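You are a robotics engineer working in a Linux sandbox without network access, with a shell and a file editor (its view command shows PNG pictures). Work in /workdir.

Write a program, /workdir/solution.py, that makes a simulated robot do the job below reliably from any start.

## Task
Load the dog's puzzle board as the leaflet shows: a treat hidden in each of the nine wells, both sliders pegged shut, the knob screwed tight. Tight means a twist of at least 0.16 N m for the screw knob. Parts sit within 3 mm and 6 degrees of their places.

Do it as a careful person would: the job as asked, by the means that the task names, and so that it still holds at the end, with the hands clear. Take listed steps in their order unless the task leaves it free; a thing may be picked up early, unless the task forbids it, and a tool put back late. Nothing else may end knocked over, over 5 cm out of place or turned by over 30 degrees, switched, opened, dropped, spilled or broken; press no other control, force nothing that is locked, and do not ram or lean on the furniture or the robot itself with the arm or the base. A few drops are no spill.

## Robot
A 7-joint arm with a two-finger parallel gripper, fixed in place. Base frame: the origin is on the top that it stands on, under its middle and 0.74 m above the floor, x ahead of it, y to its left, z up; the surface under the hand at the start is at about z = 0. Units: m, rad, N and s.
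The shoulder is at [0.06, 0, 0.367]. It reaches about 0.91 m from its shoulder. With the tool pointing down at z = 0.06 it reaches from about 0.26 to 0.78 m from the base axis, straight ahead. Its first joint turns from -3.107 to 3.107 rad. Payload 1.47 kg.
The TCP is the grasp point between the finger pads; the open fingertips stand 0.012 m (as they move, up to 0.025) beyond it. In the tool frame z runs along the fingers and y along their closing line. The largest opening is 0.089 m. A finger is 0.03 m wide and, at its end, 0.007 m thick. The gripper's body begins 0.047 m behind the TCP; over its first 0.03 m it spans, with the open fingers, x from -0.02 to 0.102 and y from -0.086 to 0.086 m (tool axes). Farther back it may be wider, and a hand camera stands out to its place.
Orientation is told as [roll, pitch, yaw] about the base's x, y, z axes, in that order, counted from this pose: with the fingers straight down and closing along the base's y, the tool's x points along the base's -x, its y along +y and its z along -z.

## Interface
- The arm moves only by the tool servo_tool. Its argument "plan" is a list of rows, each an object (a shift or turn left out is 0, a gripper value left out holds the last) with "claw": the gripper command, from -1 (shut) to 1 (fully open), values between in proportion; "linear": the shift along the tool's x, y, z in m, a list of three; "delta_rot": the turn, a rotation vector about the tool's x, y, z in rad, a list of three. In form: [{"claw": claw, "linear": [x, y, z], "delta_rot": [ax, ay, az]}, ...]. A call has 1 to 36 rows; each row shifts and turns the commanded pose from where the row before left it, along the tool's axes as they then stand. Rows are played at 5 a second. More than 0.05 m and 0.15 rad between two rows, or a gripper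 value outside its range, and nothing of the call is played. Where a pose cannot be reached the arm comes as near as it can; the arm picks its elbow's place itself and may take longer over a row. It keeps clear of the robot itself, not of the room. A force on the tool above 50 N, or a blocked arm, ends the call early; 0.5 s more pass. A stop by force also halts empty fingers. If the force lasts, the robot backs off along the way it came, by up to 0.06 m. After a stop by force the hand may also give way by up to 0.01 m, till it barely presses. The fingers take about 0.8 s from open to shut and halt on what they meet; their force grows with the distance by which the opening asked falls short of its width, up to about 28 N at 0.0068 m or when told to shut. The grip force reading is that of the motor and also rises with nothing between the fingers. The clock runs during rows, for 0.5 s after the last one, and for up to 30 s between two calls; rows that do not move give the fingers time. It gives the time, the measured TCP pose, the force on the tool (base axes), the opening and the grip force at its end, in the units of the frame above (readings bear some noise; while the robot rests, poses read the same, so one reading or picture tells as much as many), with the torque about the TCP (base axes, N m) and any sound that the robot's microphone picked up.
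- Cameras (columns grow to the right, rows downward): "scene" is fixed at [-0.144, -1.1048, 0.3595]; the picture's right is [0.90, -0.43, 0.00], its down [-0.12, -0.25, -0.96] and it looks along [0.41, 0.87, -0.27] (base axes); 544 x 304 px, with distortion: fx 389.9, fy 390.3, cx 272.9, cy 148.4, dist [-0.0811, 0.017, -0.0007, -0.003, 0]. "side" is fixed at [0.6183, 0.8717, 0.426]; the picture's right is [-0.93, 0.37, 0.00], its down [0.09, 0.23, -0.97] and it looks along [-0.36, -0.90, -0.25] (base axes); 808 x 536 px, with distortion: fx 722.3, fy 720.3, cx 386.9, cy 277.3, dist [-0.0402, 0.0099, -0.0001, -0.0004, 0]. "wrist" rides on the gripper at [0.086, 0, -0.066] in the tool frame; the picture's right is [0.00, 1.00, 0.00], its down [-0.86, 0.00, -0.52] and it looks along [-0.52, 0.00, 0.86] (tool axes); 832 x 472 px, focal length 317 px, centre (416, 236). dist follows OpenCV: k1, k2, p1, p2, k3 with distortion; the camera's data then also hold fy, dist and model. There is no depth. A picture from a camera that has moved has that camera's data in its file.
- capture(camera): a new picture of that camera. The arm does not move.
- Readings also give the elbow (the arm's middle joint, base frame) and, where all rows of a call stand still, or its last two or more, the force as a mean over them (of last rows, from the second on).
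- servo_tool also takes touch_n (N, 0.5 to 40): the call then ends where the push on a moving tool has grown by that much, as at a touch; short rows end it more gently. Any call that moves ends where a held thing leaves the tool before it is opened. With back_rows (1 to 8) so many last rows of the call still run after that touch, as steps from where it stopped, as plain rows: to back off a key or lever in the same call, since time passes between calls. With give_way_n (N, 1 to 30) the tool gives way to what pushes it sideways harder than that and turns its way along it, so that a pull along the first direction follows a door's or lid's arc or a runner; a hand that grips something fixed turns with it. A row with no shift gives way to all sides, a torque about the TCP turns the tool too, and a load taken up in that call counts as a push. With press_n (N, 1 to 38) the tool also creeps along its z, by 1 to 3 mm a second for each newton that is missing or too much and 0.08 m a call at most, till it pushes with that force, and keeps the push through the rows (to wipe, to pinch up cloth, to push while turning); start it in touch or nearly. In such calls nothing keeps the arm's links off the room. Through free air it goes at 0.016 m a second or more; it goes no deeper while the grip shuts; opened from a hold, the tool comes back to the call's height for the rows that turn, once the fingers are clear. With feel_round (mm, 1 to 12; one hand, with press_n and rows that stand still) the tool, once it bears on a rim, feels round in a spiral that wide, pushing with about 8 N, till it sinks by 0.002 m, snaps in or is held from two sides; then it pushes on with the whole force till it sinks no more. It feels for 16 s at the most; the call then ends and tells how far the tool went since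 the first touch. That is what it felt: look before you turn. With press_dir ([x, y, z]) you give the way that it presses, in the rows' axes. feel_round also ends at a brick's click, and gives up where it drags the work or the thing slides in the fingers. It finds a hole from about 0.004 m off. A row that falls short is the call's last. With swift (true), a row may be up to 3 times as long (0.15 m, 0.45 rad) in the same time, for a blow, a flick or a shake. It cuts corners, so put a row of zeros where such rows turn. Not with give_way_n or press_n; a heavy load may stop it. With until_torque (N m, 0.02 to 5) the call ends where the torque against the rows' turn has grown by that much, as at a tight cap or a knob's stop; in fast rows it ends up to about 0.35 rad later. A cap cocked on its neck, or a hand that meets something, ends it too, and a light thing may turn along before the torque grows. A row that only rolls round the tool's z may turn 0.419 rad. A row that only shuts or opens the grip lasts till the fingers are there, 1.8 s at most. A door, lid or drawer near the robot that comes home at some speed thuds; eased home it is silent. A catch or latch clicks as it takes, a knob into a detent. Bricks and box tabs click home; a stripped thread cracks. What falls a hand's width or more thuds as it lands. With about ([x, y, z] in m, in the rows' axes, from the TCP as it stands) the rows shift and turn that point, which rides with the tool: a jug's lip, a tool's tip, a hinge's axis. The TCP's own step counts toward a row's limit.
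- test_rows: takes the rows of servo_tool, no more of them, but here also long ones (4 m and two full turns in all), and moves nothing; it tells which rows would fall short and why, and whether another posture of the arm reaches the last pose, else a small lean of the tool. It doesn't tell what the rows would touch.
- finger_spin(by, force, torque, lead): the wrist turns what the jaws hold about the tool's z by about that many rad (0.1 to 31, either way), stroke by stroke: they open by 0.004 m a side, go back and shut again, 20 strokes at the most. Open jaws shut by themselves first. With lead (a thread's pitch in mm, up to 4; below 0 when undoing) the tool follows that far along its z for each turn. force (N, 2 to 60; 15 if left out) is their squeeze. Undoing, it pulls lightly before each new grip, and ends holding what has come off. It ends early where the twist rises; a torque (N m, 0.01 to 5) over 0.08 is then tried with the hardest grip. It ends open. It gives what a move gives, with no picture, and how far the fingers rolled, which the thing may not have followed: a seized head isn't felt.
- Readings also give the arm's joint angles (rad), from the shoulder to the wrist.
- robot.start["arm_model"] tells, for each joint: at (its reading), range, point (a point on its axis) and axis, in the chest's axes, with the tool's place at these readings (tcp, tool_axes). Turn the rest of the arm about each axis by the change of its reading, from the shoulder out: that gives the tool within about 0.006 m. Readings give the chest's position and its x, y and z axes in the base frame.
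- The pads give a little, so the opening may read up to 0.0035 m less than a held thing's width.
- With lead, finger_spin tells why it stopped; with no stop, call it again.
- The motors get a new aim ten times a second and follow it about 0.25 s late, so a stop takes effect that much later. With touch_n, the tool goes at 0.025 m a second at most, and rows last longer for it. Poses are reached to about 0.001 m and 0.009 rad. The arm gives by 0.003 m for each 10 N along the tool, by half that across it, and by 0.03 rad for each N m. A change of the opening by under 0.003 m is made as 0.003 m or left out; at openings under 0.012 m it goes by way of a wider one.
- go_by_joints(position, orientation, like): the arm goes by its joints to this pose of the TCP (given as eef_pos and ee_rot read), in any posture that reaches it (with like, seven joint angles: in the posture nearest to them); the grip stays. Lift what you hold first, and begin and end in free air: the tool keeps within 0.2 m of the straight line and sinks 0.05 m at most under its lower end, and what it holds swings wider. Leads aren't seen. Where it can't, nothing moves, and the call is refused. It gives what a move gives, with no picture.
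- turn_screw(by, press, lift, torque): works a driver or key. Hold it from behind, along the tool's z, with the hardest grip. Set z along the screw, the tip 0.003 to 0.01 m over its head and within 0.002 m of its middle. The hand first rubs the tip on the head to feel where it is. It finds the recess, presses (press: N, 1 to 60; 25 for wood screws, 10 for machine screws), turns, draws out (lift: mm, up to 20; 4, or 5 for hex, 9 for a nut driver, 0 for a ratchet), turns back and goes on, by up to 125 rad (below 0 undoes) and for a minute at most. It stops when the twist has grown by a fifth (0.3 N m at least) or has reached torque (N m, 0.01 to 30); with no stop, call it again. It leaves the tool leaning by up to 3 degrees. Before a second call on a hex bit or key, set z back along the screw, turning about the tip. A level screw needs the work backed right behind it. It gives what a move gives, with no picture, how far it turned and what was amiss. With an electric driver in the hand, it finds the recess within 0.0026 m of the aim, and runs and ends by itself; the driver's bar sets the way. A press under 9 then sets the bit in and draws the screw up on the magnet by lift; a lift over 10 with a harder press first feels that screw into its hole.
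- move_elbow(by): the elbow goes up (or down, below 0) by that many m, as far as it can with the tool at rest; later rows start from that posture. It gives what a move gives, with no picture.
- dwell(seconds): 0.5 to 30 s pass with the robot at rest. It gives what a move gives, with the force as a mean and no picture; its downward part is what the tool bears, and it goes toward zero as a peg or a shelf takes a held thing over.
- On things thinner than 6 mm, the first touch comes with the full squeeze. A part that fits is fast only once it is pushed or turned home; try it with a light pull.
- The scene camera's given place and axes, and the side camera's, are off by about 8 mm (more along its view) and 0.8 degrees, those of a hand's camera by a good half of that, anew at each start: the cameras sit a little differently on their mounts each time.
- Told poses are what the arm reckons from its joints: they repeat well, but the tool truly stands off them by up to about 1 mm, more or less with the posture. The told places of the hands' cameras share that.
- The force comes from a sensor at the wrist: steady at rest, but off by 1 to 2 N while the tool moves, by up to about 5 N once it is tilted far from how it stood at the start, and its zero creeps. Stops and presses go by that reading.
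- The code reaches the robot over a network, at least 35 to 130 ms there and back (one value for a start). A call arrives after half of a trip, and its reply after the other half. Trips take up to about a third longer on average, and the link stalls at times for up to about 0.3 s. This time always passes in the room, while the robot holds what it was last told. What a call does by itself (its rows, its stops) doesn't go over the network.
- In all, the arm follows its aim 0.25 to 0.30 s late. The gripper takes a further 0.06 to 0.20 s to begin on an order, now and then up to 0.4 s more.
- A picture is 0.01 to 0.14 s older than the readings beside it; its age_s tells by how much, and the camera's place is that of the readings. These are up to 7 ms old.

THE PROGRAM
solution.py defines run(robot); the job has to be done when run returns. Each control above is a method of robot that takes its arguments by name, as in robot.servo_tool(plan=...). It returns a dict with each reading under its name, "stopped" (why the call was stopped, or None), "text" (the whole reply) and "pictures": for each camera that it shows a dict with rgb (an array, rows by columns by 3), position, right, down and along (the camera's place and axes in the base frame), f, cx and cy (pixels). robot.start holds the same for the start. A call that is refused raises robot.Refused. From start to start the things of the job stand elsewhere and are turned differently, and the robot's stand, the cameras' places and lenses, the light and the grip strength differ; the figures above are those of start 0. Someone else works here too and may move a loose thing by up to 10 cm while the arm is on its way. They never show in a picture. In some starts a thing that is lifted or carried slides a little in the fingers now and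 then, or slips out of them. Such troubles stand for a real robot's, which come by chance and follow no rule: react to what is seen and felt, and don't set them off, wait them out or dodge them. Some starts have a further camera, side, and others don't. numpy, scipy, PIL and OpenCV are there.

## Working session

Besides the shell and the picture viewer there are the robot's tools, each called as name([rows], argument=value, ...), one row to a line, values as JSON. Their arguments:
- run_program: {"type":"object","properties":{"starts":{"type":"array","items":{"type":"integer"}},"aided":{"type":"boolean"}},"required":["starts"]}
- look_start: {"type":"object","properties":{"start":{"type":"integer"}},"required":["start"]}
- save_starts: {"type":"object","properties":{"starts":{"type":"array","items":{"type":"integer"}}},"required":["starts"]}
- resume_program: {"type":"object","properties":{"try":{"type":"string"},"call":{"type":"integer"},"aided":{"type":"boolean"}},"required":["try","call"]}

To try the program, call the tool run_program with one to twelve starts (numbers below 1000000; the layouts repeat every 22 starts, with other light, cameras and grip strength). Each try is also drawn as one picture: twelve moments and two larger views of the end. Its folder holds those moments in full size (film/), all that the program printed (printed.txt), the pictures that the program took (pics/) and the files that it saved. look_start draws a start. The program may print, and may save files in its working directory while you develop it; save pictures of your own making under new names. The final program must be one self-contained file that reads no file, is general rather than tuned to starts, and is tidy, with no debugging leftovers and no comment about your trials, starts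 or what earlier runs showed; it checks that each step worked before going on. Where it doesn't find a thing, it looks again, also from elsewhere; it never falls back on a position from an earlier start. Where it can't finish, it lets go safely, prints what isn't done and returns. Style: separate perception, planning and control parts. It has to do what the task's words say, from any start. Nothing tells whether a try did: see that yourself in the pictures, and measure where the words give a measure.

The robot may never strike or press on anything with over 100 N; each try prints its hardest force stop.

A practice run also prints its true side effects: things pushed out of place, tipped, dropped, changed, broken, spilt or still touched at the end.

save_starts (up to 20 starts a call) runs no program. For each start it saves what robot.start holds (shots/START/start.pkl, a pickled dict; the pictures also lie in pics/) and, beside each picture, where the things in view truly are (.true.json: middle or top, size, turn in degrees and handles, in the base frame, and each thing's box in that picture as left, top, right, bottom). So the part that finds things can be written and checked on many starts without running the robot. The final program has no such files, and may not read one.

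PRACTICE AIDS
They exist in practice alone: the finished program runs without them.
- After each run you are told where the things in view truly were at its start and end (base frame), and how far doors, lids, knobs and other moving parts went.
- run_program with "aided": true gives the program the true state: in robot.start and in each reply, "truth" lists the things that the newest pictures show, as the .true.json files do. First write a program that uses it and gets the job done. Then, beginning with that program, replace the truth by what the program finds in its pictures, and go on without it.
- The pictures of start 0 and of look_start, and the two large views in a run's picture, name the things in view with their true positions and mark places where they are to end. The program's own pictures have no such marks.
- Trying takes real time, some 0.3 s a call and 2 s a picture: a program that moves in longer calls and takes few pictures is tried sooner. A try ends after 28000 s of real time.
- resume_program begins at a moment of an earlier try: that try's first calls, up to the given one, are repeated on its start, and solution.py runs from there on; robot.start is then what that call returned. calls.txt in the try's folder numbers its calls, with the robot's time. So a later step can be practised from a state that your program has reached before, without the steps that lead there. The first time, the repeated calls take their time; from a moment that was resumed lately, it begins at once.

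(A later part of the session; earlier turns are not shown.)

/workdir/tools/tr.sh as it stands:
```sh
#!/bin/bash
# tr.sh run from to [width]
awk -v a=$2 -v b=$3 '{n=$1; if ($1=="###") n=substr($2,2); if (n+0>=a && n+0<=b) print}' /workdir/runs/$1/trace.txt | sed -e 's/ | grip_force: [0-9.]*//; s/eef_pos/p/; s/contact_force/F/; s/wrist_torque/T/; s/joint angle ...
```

run_program(starts=[117,124,130,118,116,121,125,135,137,141,144,148], aided=true)

```text
start 117: the program ran to its end; ended at 448 s after 325 calls; force stops 0; side effects: dp bar is still touched; picture: runs/024_start117/film.png
truly, at the start (base frame, m): puzzle board middle [0.349, -0.311, 0.031], turned -4.0 degrees; liver treat middle [0.007, -0.45, 0.012], turned -25.0 degrees; liver treat middle [0.051, -0.46, 0.012], turned -8.0 degrees; liver treat middle [0.096, -0.471, 0.012], turned -14.0 degrees; liver treat middle [0.017, -0.405, 0.012], turned -20.0 degrees; liver treat middle [0.062, -0.416, 0.012], turned -3.0 degrees; liver treat middle [0.107, -0.427, 0.012], turned -9.0 degrees; liver treat middle [0.028, -0.36, 0.012], turned -15.0 degrees; liver treat middle [0.073, -0.371, 0.012], turned -21.0 degrees; liver treat middle [0.118, -0.382, 0.012], turned -4.0 degrees; cover cup middle [0.575, -0.1, 0.024], turned 83.0 degrees; cover cup middle [0.644, -0.063, 0.024], turned 104.0 degrees; cover cup middle [0.724, -0.117, 0.024], turned 121.0 degrees; bone block middle [0.605, -0.269, 0.013], turned 0.0 degrees; bone block middle [0.69, -0.282, 0.013], turned -7.0 degrees; slider lid middle [0.577, -0.449, 0.016], turned -6.0 degrees
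truly, at the end (base frame, m): puzzle board middle [0.349, -0.311, 0.031], turned -4.0 degrees; liver treat middle [0.389, -0.38, 0.018], turned 39.0 degrees; liver treat middle [0.224, -0.271, 0.016], turned 88.0 degrees; liver treat middle [0.312, -0.312, 0.026], turned 41.0 degrees; liver treat middle [0.384, -0.316, 0.026], turned 41.0 degrees; liver treat middle [0.3, -0.374, 0.018], turned 25.0 degrees; liver treat middle [0.475, -0.289, 0.016], turned 83.0 degrees; liver treat middle [0.29, -0.24, 0.029], turned 40.0 degrees; liver treat middle [0.416, -0.248, 0.029], turned 56.0 degrees; liver treat middle [0.354, -0.245, 0.029], turned 55.0 degrees; cover cup middle [0.575, -0.1, 0.024], turned 83.0 degrees; cover cup middle [0.644, -0.063, 0.024], turned 104.0 degrees; cover cup middle [0.724, -0.117, 0.024], turned 121.0 degrees; bone block middle [0.605, -0.269, 0.013], turned 0.0 degrees; bone block middle [0.69, -0.282, 0.013], turned -7.0 degrees; slider lid middle [0.477, -0.288, 0.043], turned -94.0 degrees
[166 p31] Setback: the treat slipped out of the fingers.
[235 p42] Setback: the peg slipped out of the fingers.
[325 p55] Setback: no way to set the bar down.
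[325 p55] Setback: no way to the place of the bar.
[325 p55] Setback: no way to the place of the bar.
[325 p55] Setback: no way to set the bar down.
[325 p55] Setback: no way to set the bar down.
[325 p55] Setback: no way to set the bar down.
[325 p55] Not done: bar, knob, block, block, cup, cup, cup, tightening the knob, the last look.
real 766 cpu 308

start 124: the program ran to its end; ended at 876 s after 568 calls; force stops 0; side effects: none; picture: runs/024_start124/film.png
truly, at the start (base frame, m): puzzle board middle [0.381, -0.283, 0.031], turned -2.0 degrees; liver treat middle [0.068, -0.443, 0.012], turned 21.0 degrees; liver treat middle [0.106, -0.418, 0.012], turned 38.0 degrees; liver treat middle [0.145, -0.394, 0.012], turned 32.0 degrees; liver treat middle [0.043, -0.404, 0.012], turned 26.0 degrees; liver treat middle [0.082, -0.379, 0.012], turned 43.0 degrees; liver treat middle [0.121, -0.355, 0.012], turned 37.0 degrees; liver treat middle [0.019, -0.365, 0.012], turned 31.0 degrees; liver treat middle [0.057, -0.34, 0.012], turned 25.0 degrees; liver treat middle [0.096, -0.316, 0.012], turned 42.0 degrees; cover cup middle [0.555, -0.124, 0.024], turned 99.0 degrees; cover cup middle [0.634, -0.195, 0.024], turned 104.0 degrees; cover cup middle [0.735, -0.106, 0.024], turned 83.0 degrees; bone block middle [0.61, -0.263, 0.013], turned 11.0 degrees; bone block middle [0.711, -0.266, 0.013], turned 7.0 degrees; slider lid middle [0.594, -0.355, 0.016], turned 22.0 degrees
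truly, at the end (base frame, m): puzzle board middle [0.381, -0.282, 0.031], turned -2.0 degrees; liver treat middle [0.256, -0.249, 0.016], turned 87.0 degrees; liver treat middle [0.345, -0.285, 0.026], turned 43.0 degrees; liver treat middle [0.507, -0.256, 0.016], turned 56.0 degrees; liver treat middle [0.417, -0.289, 0.026], turned 57.0 degrees; liver treat middle [0.446, -0.218, 0.029], turned 58.0 degrees; liver treat middle [0.424, -0.351, 0.018], turned 46.0 degrees; liver treat middle [0.382, -0.217, 0.029], turned 57.0 degrees; liver treat middle [0.333, -0.349, 0.018], turned 43.0 degrees; liver treat middle [0.319, -0.215, 0.029], turned 43.0 degrees; cover cup middle [0.446, -0.219, 0.05], turned 76.0 degrees; cover cup middle [0.319, -0.214, 0.05], turned 73.0 degrees; cover cup middle [0.384, -0.217, 0.05], turned 64.0 degrees; bone block middle [0.334, -0.349, 0.042], turned -2.0 degrees; bone block middle [0.424, -0.352, 0.042], turned -2.0 degrees; slider lid middle [0.257, -0.247, 0.043], turned -2.0 degrees
[568 p76] Done: the board is loaded.
real 1127 cpu 47

start 130: the program ran to its end; ended at 1065 s after 705 calls; force stops 0; side effects: none; picture: runs/024_start130/film.png
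truly, at the start (base frame, m): puzzle board middle [0.248, 0.07, 0.031], turned -89.0 degrees; liver treat middle [0.197, 0.415, 0.012], turned -115.0 degrees; liver treat middle [0.186, 0.37, 0.012], turned -98.0 degrees; liver treat middle [0.175, 0.325, 0.012], turned -104.0 degrees; liver treat middle [0.242, 0.404, 0.012], turned -110.0 degrees; liver treat middle [0.231, 0.359, 0.012], turned -93.0 degrees; liver treat middle [0.22, 0.314, 0.012], turned -99.0 degrees; liver treat middle [0.287, 0.392, 0.012], turned -105.0 degrees; liver treat middle [0.276, 0.348, 0.012], turned -111.0 degrees; liver treat middle [0.264, 0.303, 0.012], turned -94.0 degrees; cover cup middle [0.345, -0.187, 0.024], turned -22.0 degrees; cover cup middle [0.355, -0.26, 0.024], turned 0.0 degrees; cover cup middle [0.351, -0.362, 0.024], turned -4.0 degrees; bone block middle [0.283, -0.15, 0.013], turned -88.0 degrees; bone block middle [0.263, -0.257, 0.013], turned -90.0 degrees; slider lid middle [0.122, -0.187, 0.016], turned -84.0 degrees
truly, at the end (base frame, m): puzzle board middle [0.248, 0.069, 0.031], turned -89.0 degrees; liver treat middle [0.275, 0.196, 0.016], turned -89.0 degrees; liver treat middle [0.313, 0.071, 0.029], turned -162.0 degrees; liver treat middle [0.312, 0.136, 0.031], turned -149.0 degrees; liver treat middle [0.179, 0.023, 0.018], turned -161.0 degrees; liver treat middle [0.179, 0.113, 0.018], turned -137.0 degrees; liver treat middle [0.314, 0.006, 0.029], turned -179.0 degrees; cover cup middle [0.314, 0.07, 0.05], turned 28.0 degrees; cover cup middle [0.315, 0.005, 0.05], turned 109.0 degrees; cover cup middle [0.312, 0.134, 0.05], turned 76.0 degrees; bone block middle [0.179, 0.112, 0.042], turned -89.0 degrees; bone block middle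 [0.181, 0.023, 0.042], turned -89.0 degrees; slider lid middle [0.281, -0.057, 0.043], turned 0.0 degrees; locking peg middle [0.247, -0.058, 0.036], turned 58.0 degrees; slider lid middle [0.277, 0.195, 0.043], turned 1.0 degrees; locking peg middle [0.243, 0.195, 0.036], turned 111.0 degrees
[154 p28] Setback: the treat wasn't seen where it had been.
[391 p55] Setback: the knob didn't get tight.
[468 p56] Setback: the knob didn't get tight.
[534 p57] Setback: the knob didn't get tight.
[668 p74] Setback: the cup slipped out of the fingers.
[705 p82] Done: the board is loaded.
real 1295 cpu 62

start 118: the program ran to its end; ended at 1018 s after 668 calls; force stops 0; side effects: none; picture: runs/024_start118/film.png
truly, at the start (base frame, m): puzzle board middle [0.238, -0.169, 0.031], turned -89.0 degrees; liver treat middle [0.169, 0.223, 0.012], turned -107.0 degrees; liver treat middle [0.164, 0.177, 0.012], turned -90.0 degrees; liver treat middle [0.159, 0.131, 0.012], turned -96.0 degrees; liver treat middle [0.215, 0.218, 0.012], turned -102.0 degrees; liver treat middle [0.21, 0.172, 0.012], turned -85.0 degrees; liver treat middle [0.205, 0.126, 0.012], turned -91.0 degrees; liver treat middle [0.26, 0.213, 0.012], turned -97.0 degrees; liver treat middle [0.255, 0.167, 0.012], turned -103.0 degrees; liver treat middle [0.251, 0.122, 0.012], turned -86.0 degrees; cover cup middle [0.431, -0.38, 0.024], turned 2.0 degrees; cover cup middle [0.433, -0.448, 0.024], turned -34.0 degrees; cover cup middle [0.397, -0.55, 0.024], turned 17.0 degrees; bone block middle [0.276, -0.409, 0.013], turned -103.0 degrees; bone block middle [0.27, -0.513, 0.013], turned -98.0 degrees; slider lid middle [0.093, -0.377, 0.016], turned -57.0 degrees
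truly, at the end (base frame, m): puzzle board middle [0.232, -0.167, 0.031], turned -90.0 degrees; liver treat middle [0.297, -0.103, 0.029], turned 149.0 degrees; liver treat middle [0.298, -0.168, 0.029], turned -120.0 degrees; liver treat middle [0.297, -0.231, 0.029], turned -137.0 degrees; liver treat middle [0.227, -0.131, 0.026], turned 134.0 degrees; liver treat middle [0.163, -0.213, 0.018], turned -150.0 degrees; liver treat middle [0.163, -0.122, 0.018], turned -135.0 degrees; liver treat middle [0.262, -0.041, 0.016], turned 165.0 degrees; liver treat middle [0.228, -0.203, 0.026], turned 135.0 degrees; liver treat middle [0.261, -0.293, 0.016], turned 180.0 degrees; cover cup middle [0.297, -0.167, 0.05], turned 25.0 degrees; cover cup middle [0.298, -0.232, 0.05], turned -33.0 degrees; cover cup middle [0.298, -0.104, 0.05], turned 48.0 degrees; bone block middle [0.164, -0.122, 0.042], turned -90.0 degrees; bone block middle [0.163, -0.211, 0.042], turned -90.0 degrees; slider lid middle [0.263, -0.041, 0.043], turned 0.0 degrees
[96 p18] Setback: the treat lies otherwise than it seemed.
[99 p19] Setback: the treat lies otherwise than it seemed.
[126 p24] Setback: the treat wasn't seen where it had been.
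[233 p40] Setback: the slider slipped out of the fingers.
[432 p63] Setback: the knob didn't get tight.
[501 p64] Setback: the knob didn't get tight.
[526 p65] Setback: the knob didn't get tight.
[668 p83] Done: the board is loaded.
real 1254 cpu 60

start 116: the program ran to its end; ended at 955 s after 601 calls; force stops 0; side effects: none; picture: runs/024_start116/film.png
truly, at the start (base frame, m): puzzle board middle [0.248, 0.159, 0.031], turned -88.0 degrees; liver treat middle [0.171, 0.509, 0.012], turned -86.0 degrees; liver treat middle [0.182, 0.465, 0.012], turned -69.0 degrees; liver treat middle [0.194, 0.42, 0.012], turned -75.0 degrees; liver treat middle [0.215, 0.521, 0.012], turned -81.0 degrees; liver treat middle [0.227, 0.477, 0.012], turned -64.0 degrees; liver treat middle [0.238, 0.432, 0.012], turned -70.0 degrees; liver treat middle [0.26, 0.533, 0.012], turned -76.0 degrees; liver treat middle [0.271, 0.488, 0.012], turned -82.0 degrees; liver treat middle [0.283, 0.444, 0.012], turned -65.0 degrees; cover cup middle [0.421, 0.001, 0.024], turned -1.0 degrees; cover cup middle [0.366, -0.143, 0.024], turned -26.0 degrees; cover cup middle [0.415, -0.262, 0.024], turned -11.0 degrees; bone block middle [0.268, -0.057, 0.013], turned -87.0 degrees; bone block middle [0.287, -0.144, 0.013], turned -108.0 degrees; slider lid middle [0.154, -0.07, 0.016], turned -117.0 degrees
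truly, at the end (base frame, m): puzzle board middle [0.248, 0.159, 0.031], turned -88.0 degrees; liver treat middle [0.274, 0.286, 0.016], turned -133.0 degrees; liver treat middle [0.181, 0.111, 0.018], turned -132.0 degrees; liver treat middle [0.243, 0.195, 0.026], turned -131.0 degrees; liver treat middle [0.283, 0.033, 0.016], turned -177.0 degrees; liver treat middle [0.313, 0.161, 0.029], turned -148.0 degrees; liver treat middle [0.316, 0.098, 0.029], turned -162.0 degrees; liver treat middle [0.178, 0.202, 0.018], turned -118.0 degrees; liver treat middle [0.245, 0.123, 0.026], turned -148.0 degrees; liver treat middle [0.312, 0.225, 0.029], turned -44.0 degrees; cover cup middle [0.317, 0.097, 0.05], turned -33.0 degrees; cover cup middle [0.313, 0.161, 0.05], turned 36.0 degrees; cover cup middle [0.312, 0.226, 0.05], turned 78.0 degrees; bone block middle [0.182, 0.111, 0.042], turned -88.0 degrees; bone block middle [0.178, 0.201, 0.042], turned -87.0 degrees; slider lid middle [0.285, 0.035, 0.043], turned -88.0 degrees
[464 p53] Setback: the knob didn't get tight.
[506 p57] Setback: the block wasn't seen where it had been.
[601 p73] Done: the board is loaded.
real 1216 cpu 49

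start 121: the program ran to its end; ended at 1002 s after 615 calls; force stops 0; side effects: none; picture: runs/024_start121/film.png
truly, at the start (base frame, m): puzzle board middle [0.247, -0.174, 0.031], turned -90.0 degrees; liver treat middle [0.222, 0.185, 0.012], turned -113.0 degrees; liver treat middle [0.213, 0.14, 0.012], turned -96.0 degrees; liver treat middle [0.203, 0.095, 0.012], turned -102.0 degrees; liver treat middle [0.267, 0.175, 0.012], turned -108.0 degrees; liver treat middle [0.258, 0.13, 0.012], turned -91.0 degrees; liver treat middle [0.248, 0.085, 0.012], turned -97.0 degrees; liver treat middle [0.312, 0.166, 0.012], turned -103.0 degrees; liver treat middle [0.303, 0.121, 0.012], turned -109.0 degrees; liver treat middle [0.293, 0.076, 0.012], turned -92.0 degrees; cover cup middle [0.352, -0.376, 0.024], turned -7.0 degrees; cover cup middle [0.347, -0.472, 0.024], turned -10.0 degrees; cover cup middle [0.438, -0.512, 0.024], turned 29.0 degrees; bone block middle [0.286, -0.392, 0.013], turned -88.0 degrees; bone block middle [0.284, -0.5, 0.013], turned -95.0 degrees; slider lid middle [0.079, -0.32, 0.016], turned -123.0 degrees
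truly, at the end (base frame, m): puzzle board middle [0.244, -0.171, 0.031], turned -91.0 degrees; liver treat middle [0.238, -0.207, 0.026], turned 134.0 degrees; liver treat middle [0.31, -0.108, 0.029], turned 148.0 degrees; liver treat middle [0.309, -0.172, 0.029], turned 149.0 degrees; liver treat middle [0.24, -0.135, 0.026], turned 148.0 degrees; liver treat middle [0.174, -0.214, 0.018], turned -150.0 degrees; liver treat middle [0.176, -0.125, 0.018], turned -140.0 degrees; liver treat middle [0.278, -0.045, 0.016], turned -105.0 degrees; liver treat middle [0.309, -0.237, 0.029], turned 132.0 degrees; liver treat middle [0.273, -0.297, 0.016], turned 178.0 degrees; cover cup middle [0.308, -0.236, 0.05], turned 9.0 degrees; cover cup middle [0.311, -0.108, 0.05], turned 30.0 degrees; cover cup middle [0.31, -0.172, 0.05], turned 58.0 degrees; bone block middle [0.175, -0.214, 0.042], turned -91.0 degrees; bone block middle [0.177, -0.125, 0.042], turned -91.0 degrees; slider lid middle [0.272, -0.298, 0.043], turned -1.0 degrees
[128 p24] Setback: the treat lies otherwise than it seemed.
[299 p50] Setback: the bar slipped out of the fingers.
[466 p61] Setback: the knob didn't get tight.
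[615 p79] Done: the board is loaded.
real 1239 cpu 59

start 125: the program ran to its end; ended at 917 s after 589 calls; force stops 0; side effects: none; picture: runs/024_start125/film.png
truly, at the start (base frame, m): puzzle board middle [0.318, -0.148, 0.031], turned -95.0 degrees; liver treat middle [0.171, 0.173, 0.012], turned -71.0 degrees; liver treat middle [0.193, 0.133, 0.012], turned -54.0 degrees; liver treat middle [0.216, 0.093, 0.012], turned -60.0 degrees; liver treat middle [0.211, 0.195, 0.012], turned -66.0 degrees; liver treat middle [0.233, 0.155, 0.012], turned -49.0 degrees; liver treat middle [0.256, 0.115, 0.012], turned -55.0 degrees; liver treat middle [0.251, 0.218, 0.012], turned -61.0 degrees; liver treat middle [0.273, 0.178, 0.012], turned -67.0 degrees; liver treat middle [0.296, 0.138, 0.012], turned -50.0 degrees; cover cup middle [0.439, -0.362, 0.024], turned -1.0 degrees; cover cup middle [0.355, -0.363, 0.024], turned -29.0 degrees; cover cup middle [0.425, -0.5, 0.024], turned 34.0 degrees; bone block middle [0.278, -0.381, 0.013], turned -98.0 degrees; bone block middle [0.284, -0.496, 0.013], turned -115.0 degrees; slider lid middle [0.107, -0.335, 0.016], turned -84.0 degrees
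truly, at the end (base frame, m): puzzle board middle [0.318, -0.147, 0.031], turned -95.0 degrees; liver treat middle [0.378, -0.216, 0.031], turned -126.0 degrees; liver treat middle [0.389, -0.09, 0.029], turned -111.0 degrees; liver treat middle [0.317, -0.111, 0.026], turned -110.0 degrees; liver treat middle [0.384, -0.153, 0.029], turned -111.0 degrees; liver treat middle [0.256, -0.097, 0.018], turned -110.0 degrees; liver treat middle [0.31, -0.184, 0.026], turned -125.0 degrees; liver treat middle [0.246, -0.186, 0.018], turned -139.0 degrees; liver treat middle [0.359, -0.024, 0.016], turned -94.0 degrees; liver treat middle [0.335, -0.277, 0.016], turned 174.0 degrees; cover cup middle [0.383, -0.154, 0.05], turned 27.0 degrees; cover cup middle [0.378, -0.217, 0.05], turned 11.0 degrees; cover cup middle [0.389, -0.089, 0.05], turned 60.0 degrees; bone block middle [0.246, -0.186, 0.042], turned -95.0 degrees; bone block middle [0.254, -0.097, 0.042], turned -95.0 degrees; slider lid middle [0.36, -0.024, 0.043], turned -5.0 degrees
[80 p16] Setback: the treat wasn't seen where it had been.
[248 p41] Setback: the slider slipped out of the fingers.
[589 p78] Done: the board is loaded.
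real 1185 cpu 50

start 135: the program ran to its end; ended at 1135 s after 732 calls; force stops 0; side effects: none; picture: runs/024_start135/film.png
truly, at the start (base frame, m): puzzle board middle [0.224, -0.244, 0.031], turned -84.0 degrees; liver treat middle [0.215, 0.119, 0.012], turned -129.0 degrees; liver treat middle [0.194, 0.078, 0.012], turned -112.0 degrees; liver treat middle [0.172, 0.038, 0.012], turned -118.0 degrees; liver treat middle [0.256, 0.097, 0.012], turned -124.0 degrees; liver treat middle [0.234, 0.057, 0.012], turned -107.0 degrees; liver treat middle [0.213, 0.016, 0.012], turned -113.0 degrees; liver treat middle [0.296, 0.076, 0.012], turned -119.0 degrees; liver treat middle [0.275, 0.035, 0.012], turned -125.0 degrees; liver treat middle [0.253, -0.006, 0.012], turned -108.0 degrees; cover cup middle [0.343, -0.458, 0.024], turned 7.0 degrees; cover cup middle [0.357, -0.565, 0.024], turned 2.0 degrees; cover cup middle [0.436, -0.659, 0.024], turned -1.0 degrees; bone block middle [0.272, -0.48, 0.013], turned -95.0 degrees; bone block middle [0.297, -0.565, 0.013], turned -89.0 degrees; slider lid middle [0.214, -0.484, 0.016], turned -92.0 degrees
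truly, at the end (base frame, m): puzzle board middle [0.224, -0.243, 0.031], turned -85.0 degrees; liver treat middle [0.266, -0.365, 0.016], turned 96.0 degrees; liver treat middle [0.296, -0.301, 0.029], turned -144.0 degrees; liver treat middle [0.29, -0.237, 0.029], turned -130.0 degrees; liver treat middle [0.217, -0.208, 0.026], turned 125.0 degrees; liver treat middle [0.152, -0.204, 0.018], turned -161.0 degrees; liver treat middle [0.224, -0.28, 0.026], turned -145.0 degrees; liver treat middle [0.161, -0.293, 0.018], turned 110.0 degrees; liver treat middle [0.284, -0.173, 0.029], turned -131.0 degrees; liver treat middle [0.242, -0.114, 0.016], turned -128.0 degrees; cover cup middle [0.29, -0.236, 0.05], turned 17.0 degrees; cover cup middle [0.284, -0.173, 0.05], turned 22.0 degrees; cover cup middle [0.296, -0.301, 0.05], turned 79.0 degrees; bone block middle [0.152, -0.205, 0.042], turned -85.0 degrees; bone block middle [0.161, -0.294, 0.042], turned -85.0 degrees; slider lid middle [0.268, -0.365, 0.043], turned 5.0 degrees
[173 p30] Setback: the fingers met something at the treat.
[293 p46] Setback: the peg slipped out of the fingers.
[317 p51] Setback: the peg slipped out of the fingers.
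[374 p61] Setback: the bar slipped out of the fingers.
[395 p66] Setback: the bar slipped out of the fingers.
[625 p80] Setback: the block slipped out of the fingers.
[732 p100] Done: the board is loaded.
real 1339 cpu 78

start 137: the program ran to its end; ended at 986 s after 650 calls; force stops 0; side effects: none; picture: runs/024_start137/film.png
truly, at the start (base frame, m): puzzle board middle [0.266, 0.065, 0.031], turned -94.0 degrees; liver treat middle [0.172, 0.413, 0.012], turned -112.0 degrees; liver treat middle [0.164, 0.368, 0.012], turned -95.0 degrees; liver treat middle [0.155, 0.322, 0.012], turned -101.0 degrees; liver treat middle [0.217, 0.404, 0.012], turned -107.0 degrees; liver treat middle [0.209, 0.359, 0.012], turned -90.0 degrees; liver treat middle [0.2, 0.314, 0.012], turned -96.0 degrees; liver treat middle [0.263, 0.395, 0.012], turned -102.0 degrees; liver treat middle [0.254, 0.35, 0.012], turned -108.0 degrees; liver treat middle [0.245, 0.305, 0.012], turned -91.0 degrees; cover cup middle [0.364, -0.167, 0.024], turned 6.0 degrees; cover cup middle [0.354, -0.235, 0.024], turned 6.0 degrees; cover cup middle [0.378, -0.311, 0.024], turned 32.0 degrees; bone block middle [0.297, -0.151, 0.013], turned -84.0 degrees; bone block middle [0.292, -0.278, 0.013], turned -100.0 degrees; slider lid middle [0.13, -0.204, 0.016], turned -119.0 degrees
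truly, at the end (base frame, m): puzzle board middle [0.265, 0.064, 0.031], turned -94.0 degrees; liver treat middle [0.258, 0.028, 0.026], turned -168.0 degrees; liver treat middle [0.2, 0.113, 0.018], turned -139.0 degrees; liver treat middle [0.286, -0.064, 0.016], turned 163.0 degrees; liver treat middle [0.304, 0.188, 0.016], turned -93.0 degrees; liver treat middle [0.331, 0.059, 0.029], turned -170.0 degrees; liver treat middle [0.194, 0.024, 0.018], turned -169.0 degrees; liver treat middle [0.263, 0.101, 0.026], turned -154.0 degrees; liver treat middle [0.326, -0.005, 0.029], turned 175.0 degrees; cover cup middle [0.326, -0.004, 0.05], turned 62.0 degrees; cover cup middle [0.33, 0.059, 0.05], turned 60.0 degrees; cover cup middle [0.335, 0.123, 0.05], turned 103.0 degrees; bone block middle [0.2, 0.113, 0.042], turned 86.0 degrees; bone block middle [0.193, 0.025, 0.042], turned -94.0 degrees; slider lid middle [0.286, -0.064, 0.043], turned -94.0 degrees; locking peg middle [0.253, -0.062, 0.036], turned 56.0 degrees
[492 p55] Setback: the block slipped out of the fingers.
[650 p81] Done: the board is loaded.
real 1248 cpu 56

start 141: the program ran to its end; ended at 2675 s after 1796 calls; force stops 0; side effects: none; picture: runs/024_start141/film.png
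truly, at the start (base frame, m): puzzle board middle [0.465, 0.128, 0.031], turned -135.0 degrees; liver treat middle [0.691, 0.408, 0.012], turned -171.0 degrees; liver treat middle [0.648, 0.392, 0.012], turned -154.0 degrees; liver treat middle [0.605, 0.376, 0.012], turned -160.0 degrees; liver treat middle [0.707, 0.365, 0.012], turned -166.0 degrees; liver treat middle [0.664, 0.349, 0.012], turned -149.0 degrees; liver treat middle [0.621, 0.333, 0.012], turned -155.0 degrees; liver treat middle [0.723, 0.321, 0.012], turned -161.0 degrees; liver treat middle [0.68, 0.305, 0.012], turned -167.0 degrees; liver treat middle [0.637, 0.289, 0.012], turned -150.0 degrees; cover cup middle [0.403, -0.113, 0.024], turned -46.0 degrees; cover cup middle [0.343, -0.155, 0.024], turned -33.0 degrees; cover cup middle [0.37, -0.275, 0.024], turned -23.0 degrees; bone block middle [0.338, -0.06, 0.013], turned -147.0 degrees; bone block middle [0.275, -0.115, 0.013], turned -152.0 degrees; slider lid middle [0.288, 0.019, 0.016], turned -141.0 degrees
truly, at the end (base frame, m): puzzle board middle [0.461, 0.133, 0.031], turned -134.0 degrees; liver treat middle [0.464, 0.041, 0.029], turned 106.0 degrees; liver treat middle [0.381, 0.149, 0.018], turned 119.0 degrees; liver treat middle [0.484, 0.162, 0.026], turned -164.0 degrees; liver treat middle [0.508, 0.087, 0.029], turned -104.0 degrees; liver treat middle [0.444, 0.213, 0.018], turned 150.0 degrees; liver treat middle [0.394, 0.022, 0.016], turned -179.0 degrees; liver treat middle [0.553, 0.133, 0.029], turned 136.0 degrees; liver treat middle [0.434, 0.11, 0.026], turned -164.0 degrees; liver treat middle [0.571, 0.201, 0.016], turned -136.0 degrees; cover cup middle [0.403, -0.113, 0.024], turned -46.0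 degrees; cover cup middle [0.343, -0.155, 0.024], turned -33.0 degrees; cover cup middle [0.37, -0.275, 0.024], turned -23.0 degrees; bone block middle [0.338, -0.06, 0.013], turned -147.0 degrees; bone block middle [0.275, -0.115, 0.013], turned -152.0 degrees; slider lid middle [0.571, 0.201, 0.043], turned 135.0 degrees
[218 p39] Setback: the slider slipped out of the fingers.
[236 p45] Setback: the slider wasn't seen where it had been.
[242 p47] Setback: the slider wasn't seen where it had been.
[359 p62] Setback: the knob didn't get tight.
[687 p140] Setback: no knob is in sight.
[1082 p239] Setback: no knob is in sight.
[1438 p332] Setback: no knob is in sight.
[1793 p422] Setback: no knob is in sight.
[1796 p422] Not done: knob, block, block, cup, cup, cup, tightening the knob, the last look.
real 2305 cpu 424

start 144: the program ran to its end; ended at 921 s after 592 calls; force stops 0; side effects: none; picture: runs/024_start144/film.png
truly, at the start (base frame, m): puzzle board middle [0.252, -0.25, 0.031], turned -103.0 degrees; liver treat middle [0.183, 0.093, 0.012], turned -89.0 degrees; liver treat middle [0.193, 0.048, 0.012], turned -72.0 degrees; liver treat middle [0.203, 0.003, 0.012], turned -78.0 degrees; liver treat middle [0.228, 0.103, 0.012], turned -84.0 degrees; liver treat middle [0.238, 0.058, 0.012], turned -67.0 degrees; liver treat middle [0.248, 0.013, 0.012], turned -73.0 degrees; liver treat middle [0.273, 0.113, 0.012], turned -79.0 degrees; liver treat middle [0.283, 0.068, 0.012], turned -85.0 degrees; liver treat middle [0.293, 0.023, 0.012], turned -68.0 degrees; cover cup middle [0.39, -0.476, 0.024], turned 3.0 degrees; cover cup middle [0.376, -0.568, 0.024], turned 1.0 degrees; cover cup middle [0.402, -0.673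, 0.024], turned -7.0 degrees; bone block middle [0.282, -0.48, 0.013], turned -86.0 degrees; bone block middle [0.286, -0.603, 0.013], turned -92.0 degrees; slider lid middle [0.193, -0.498, 0.016], turned -81.0 degrees
truly, at the end (base frame, m): puzzle board middle [0.252, -0.25, 0.031], turned -103.0 degrees; liver treat middle [0.302, -0.327, 0.029], turned -148.0 degrees; liver treat middle [0.332, -0.203, 0.029], turned -133.0 degrees; liver treat middle [0.316, -0.266, 0.029], turned -134.0 degrees; liver treat middle [0.175, -0.278, 0.018], turned -164.0 degrees; liver treat middle [0.31, -0.135, 0.016], turned -118.0 degrees; liver treat middle [0.252, -0.379, 0.016], turned 166.0 degrees; liver treat middle [0.197, -0.191, 0.018], turned -144.0 degrees; liver treat middle [0.256, -0.214, 0.026], turned -134.0 degrees; liver treat middle [0.24, -0.284, 0.026], turned -148.0 degrees; cover cup middle [0.316, -0.265, 0.05], turned 10.0 degrees; cover cup middle [0.331, -0.203, 0.05], turned 20.0 degrees; cover cup middle [0.302, -0.328, 0.05], turned 76.0 degrees; bone block middle [0.196, -0.191, 0.042], turned -103.0 degrees; bone block middle [0.176, -0.278, 0.042], turned -103.0 degrees; slider lid middle [0.31, -0.134, 0.043], turned -13.0 degrees
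[53 p12] Setback: the treat lies otherwise than it seemed.
[212 p37] Setback: the slider slipped out of the fingers.
[254 p45] Setback: the slider slipped out of the fingers.
[592 p82] Done: the board is loaded.
real 1159 cpu 55

start 148: the program ran to its end; ended at 1001 s after 623 calls; force stops 0; side effects: none; picture: runs/024_start148/film.png
truly, at the start (base frame, m): puzzle board middle [0.241, -0.252, 0.031], turned -78.0 degrees; liver treat middle [0.178, 0.119, 0.012], turned -99.0 degrees; liver treat middle [0.18, 0.073, 0.012], turned -82.0 degrees; liver treat middle [0.182, 0.027, 0.012], turned -88.0 degrees; liver treat middle [0.224, 0.121, 0.012], turned -94.0 degrees; liver treat middle [0.226, 0.075, 0.012], turned -77.0 degrees; liver treat middle [0.228, 0.029, 0.012], turned -83.0 degrees; liver treat middle [0.27, 0.123, 0.012], turned -89.0 degrees; liver treat middle [0.272, 0.077, 0.012], turned -95.0 degrees; liver treat middle [0.274, 0.031, 0.012], turned -78.0 degrees; cover cup middle [0.35, -0.486, 0.024], turned -23.0 degrees; cover cup middle [0.423, -0.587, 0.024], turned -17.0 degrees; cover cup middle [0.346, -0.65, 0.024], turned -4.0 degrees; bone block middle [0.278, -0.493, 0.013], turned -92.0 degrees; bone block middle [0.278, -0.605, 0.013], turned -88.0 degrees; slider lid middle [0.19, -0.491, 0.016], turned -84.0 degrees
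truly, at the end (base frame, m): puzzle board middle [0.24, -0.252, 0.031], turned -79.0 degrees; liver treat middle [0.183, -0.31, 0.018], turned -154.0 degrees; liver treat middle [0.229, -0.219, 0.026], turned -139.0 degrees; liver treat middle [0.296, -0.369, 0.016], turned -168.0 degrees; liver treat middle [0.164, -0.222, 0.018], turned -155.0 degrees; liver treat middle [0.244, -0.289, 0.026], turned -150.0 degrees; liver treat middle [0.244, -0.123, 0.016], turned -122.0 degrees; cover cup middle [0.292, -0.176, 0.05], turned 6.0 degrees; cover cup middle [0.305, -0.239, 0.05], turned -5.0 degrees; cover cup middle [0.318, -0.302, 0.05], turned -41.0 degrees; bone block middle [0.183, -0.31, 0.042], turned -78.0 degrees; bone block middle [0.165, -0.222, 0.042], turned -78.0 degrees; slider lid middle [0.246, -0.122, 0.043], turned 12.0 degrees; locking peg middle [0.212, -0.13, 0.036], turned 15.0 degrees; slider lid middle [0.296, -0.37, 0.043], turned 12.0 degrees; locking peg middle [0.263, -0.376, 0.036], turned 62.0 degrees
[623 p71] Done: the board is loaded.
real 1278 cpu 48
```

```bash
cd /workdir && tail -32 runs/024_start117/log.txt | cut -c1-200 | head -16; bash tools/tr.sh 024_start117 316 325 260
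```

```text
[325 p55] fill ('bar', 0.0)
[325 p55] Setback: no way to the place of the bar.
[325 p55] fill ('bar', 0.0)
[325 p55] Setback: no way to set the bar down.
[325 p55] fill ('bar', 0.0)
[325 p55] Setback: no way to set the bar down.
[325 p55] fill ('bar', 0.0)
[325 p55] Setback: no way to set the bar down.
[325 p55] fill ('bar', 0.0)
[325 p55] Setback: no way to set the bar down.
[325 p55] fill ('bar', 0.0)
[325 p55] Setback: no way to set the bar down.
[325 p55] fill ('bar', 0.0)
[325 p55] Setback: no way to set the bar down.
[325 p55] fill ('bar', 0.0)
[325 p55] Setback: no way to set the bar down.
316 go_by_joints {'position': [0.3297079233288086,-0.31190143876619136,0.19298311453539568],'orientation': [-0.002999999999999975,0.7730000000000001,0.387],'like': [-0.4475496140965574,0.8818757559504132,-0.08708282332983522,1.4719128025989308,2.60734544805179
317 {'plan': 14,'claw': 0.12} -> p: [0.1384,-0.1846,0.0606] | r: [-0.002,0.787,-0.304] | F: [0.1,2.5,2.1] | T: [-0.33,-0.17,0.26] | o: 0.0496 | J: [-0.738,0.902,0.023,2.086,2.756,-0.937,-0.058]
318 go_by_joints {'position': [0.13810792332880859,-0.18500143876619135,0.06088311453539569],'orientation': [-0.0020000000000000018,0.7870000000000004,-0.304],'like': [-1.0239539016667782,0.9382368589200503,0.3556402248916905,2.122335756131464,2.48256005426667
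319 go_by_joints {'position': [0.13810792332880859,-0.18500143876619135,0.06088311453539569],'orientation': [-0.0020000000000000018,0.7870000000000004,-0.304],'like': [-1.241891069091657,1.0238794897058001,0.5959352563737167,2.15602833947459,2.290913424815631,
320 go_by_joints {'position': [0.13810792332880859,-0.18500143876619135,0.06088311453539569],'orientation': [-0.0020000000000000018,0.7870000000000004,-0.304],'like': [-1.4479876577200288,1.1704140226950837,0.8115010217220124,2.190891169941973,2.11209027875637
321 capture {'camera': 'wrist'} -> pic 55 None
### [321 p55]   take [ 0.06 -0.16 -0.  ] off 1.3 0 swivel/lean -2.27 0.79 [-1.403,1.131,0.764,2.185,2.15,-1.292,0.543]
322 {'plan': 3} -> p: [0.1204,-0.179,0.0407] | r: [-0.002,0.79,-0.309] | F: [0.2,2.5,1.8] | T: [-0.33,-0.14,0.27] | o: 0.0496 | J: [-1.4,1.155,0.71,2.211,2.105,-1.234,0.571]
323 {'plan': 7,'touch_n': 6} -> p: [0.1097,-0.1751,0.0281] | r: [0.002,0.777,-0.314] | F: [0.2,2.6,1.9] | T: [-0.34,-0.14,0.27] | o: 0.0496 | J: [-1.403,1.162,0.681,2.236,2.075,-1.189,0.588]
324 {'plan': 1,'claw': -1.0} -> p: [0.1098,-0.1751,0.0283] | r: [0.002,0.778,-0.316] | F: [0.3,2.9,2.2] | T: [-0.36,-0.15,0.28] | o: 0.036 | J: [-1.403,1.162,0.681,2.236,2.075,-1.189,0.59]
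### [324 p55]   gripped 0.036 28.1 [ 0.572 -0.439 -0.464]
325 {'plan': 4} -> p: [0.1401,-0.1856,0.0606] | r: [0.002,0.777,-0.316] | F: [0.2,2.7,1.3] | T: [-0.36,-0.13,0.28] | o: 0.036 | J: [-1.41,1.126,0.766,2.18,2.157,-1.281,0.541]
### [325 p55] Setback: no way to set the bar down.
### [325 p55] fill ('bar',0.0)
### [325 p55] Setback: no way to the place of the bar.
### [325 p55] fill ('bar',0.0)
### [325 p55] Setback: no way to the place of the bar.
### [325 p55] fill ('bar',0.0)
### [325 p55] Setback: no way to set the bar down.
### [325 p55] fill ('bar',0.0)
### [325 p55] Setback: no way to set the bar down.
### [325 p55] fill ('bar',0.0)
### [325 p55] Setback: no way to set the bar down.
### [325 p55] fill ('bar',0.0)
### [325 p55] Setback: no way to set the bar down.
### [325 p55] fill ('bar',0.0)
### [325 p55] Setback: no way to set the bar down.
### [325 p55] fill ('bar',0.0)
### [325 p55] Setback: no way to set the bar down.
### [325 p55] fill ('bar',0.0)
### [325 p55] Setback: no way to set the bar down.
### [325 p55] fill ('bar',0.0)
### [325 p55] Setback: no way to set the bar down.
### [325 p55] fill ('bar',0.0)
### [325 p55] Setback: no way to set the bar down.
### [325 p55] fill ('bar',0.0)
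### [325 p55] Setback: no way to set the bar down.
### [325 p55] fill ('bar',0.0)
### [325 p55] Setback: no way to set the bar down.
### [325 p55] fill ('bar',0.0)
### [325 p55] Setback: no way to set the bar down.
### [325 p55] fill ('bar',0.0)
### [325 p55] Setback: no way to set the bar down.
### [325 p55] Setback: no way to set the bar down.
### [325 p55] Setback: no way to set the bar down.
### [325 p55] Setback: no way to set the bar down.
### [325 p55] Not done: bar,knob,block,block,cup,cup,cup,tightening the knob,the last look.
```

```bash
cd /workdir && awk '/fill \(.knob/{f=1} f{print; n++} n>45{exit}' runs/024_start141/log.txt | cut -c1-200| sed 's/stopped in row/row/; s/the force on the tool.*/F/; s/the torque grew.*/T/'
```

```text
[309 p59] fill ('knob', 0.0)
[315 p60]   take [ 0.181 -0.221 -0.   ] off 0.8 0 swivel/lean -0.03 -0.0 [-1.009, 0.058, -0.037, 3.0, 0.094, 0.087, -0.044]
[318 p60]   gripped 0.0289 27.5 [ 0.525 -0.25   0.385]
[323 p61]    held knob 0.0 0.89 [-3.119  0.207 -0.133] [-0.06  -0.025  0.056]
[323 p61]   aim [ 0.465  0.128 -0.001] -134.56 swivel 0.74 [0.384, 0.29, -0.065, 2.429, 0.056, 0.421, -0.784]
[326 p61]   down [-0.133  0.14   1.227] False [-1.4 -0.9  4.6]
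[328 p61]   thread [1.6 0.  0. ] [-2.2  0.3  0.7] None
[332 p61]   thread [ 0.7 -0.2  0.1] [-0.1  0.7  1.9] None
[336 p61]   thread [ 0.6 -0.5  0. ] [-1.2  0.4 -0.9] row 4: F
[340 p61] tighten
[344 p62]   aim [ 0.466  0.128 -0.   ] -134.56 swivel 0.74 [0.414, 0.291, -0.094, 2.424, 0.061, 0.426, -0.789]
[351 p62]   stroke [ 5.676 -0.96   3.878] [-0.724 -3.06   0.478] 0.392 [ 1.3 -1.   0.1] [0.02, 0.01, -0.04] [0.483, 0.374, -0.155, 2.417, 0.143, 0.36, -0.452] row 8: the held thing left the
[359 p62] Setback: the knob didn't get tight.
[359 p62] fill ('knob', 0.0)
[486 p90]    stray knob [0.615 0.411 0.02 ] tilt 119 [ 0.19 -0.39 -0.2 ]
[528 p102]    stray knob [0.609 0.393 0.011] tilt 72 [ 0.29 -0.67 -0.37]
[687 p140] Setback: no knob is in sight.
[687 p140] fill ('knob', 0.0)
[799 p165]    stray knob [0.631 0.407 0.027] tilt 92 [ 0.29 -0.34 -0.2 ]
[843 p177]    stray knob [0.637 0.41  0.027] tilt 95 [ 0.28 -0.41 -0.28]
[948 p205]    stray knob [0.696 0.27  0.005] tilt 103 [ 0.12 -0.34 -1.28]
[1082 p239] Setback: no knob is in sight.
[1082 p239] fill ('knob', 0.0)
[1282 p293]    stray knob [0.61  0.41  0.019] tilt 117 [ 0.22 -0.49 -0.26]
[1438 p332] Setback: no knob is in sight.
[1438 p332] fill ('knob', 0.0)
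[1548 p357]    stray knob [0.605 0.411 0.019] tilt 88 [ 0.16 -0.42 -0.32]
[1590 p369]    stray knob [0.623 0.398 0.014] tilt 63 [ 0.29 -0.45 -0.22]
[1793 p422] Setback: no knob is in sight.
[1796 p422] Not done: knob, block, block, cup, cup, cup, tightening the knob, the last look.
```

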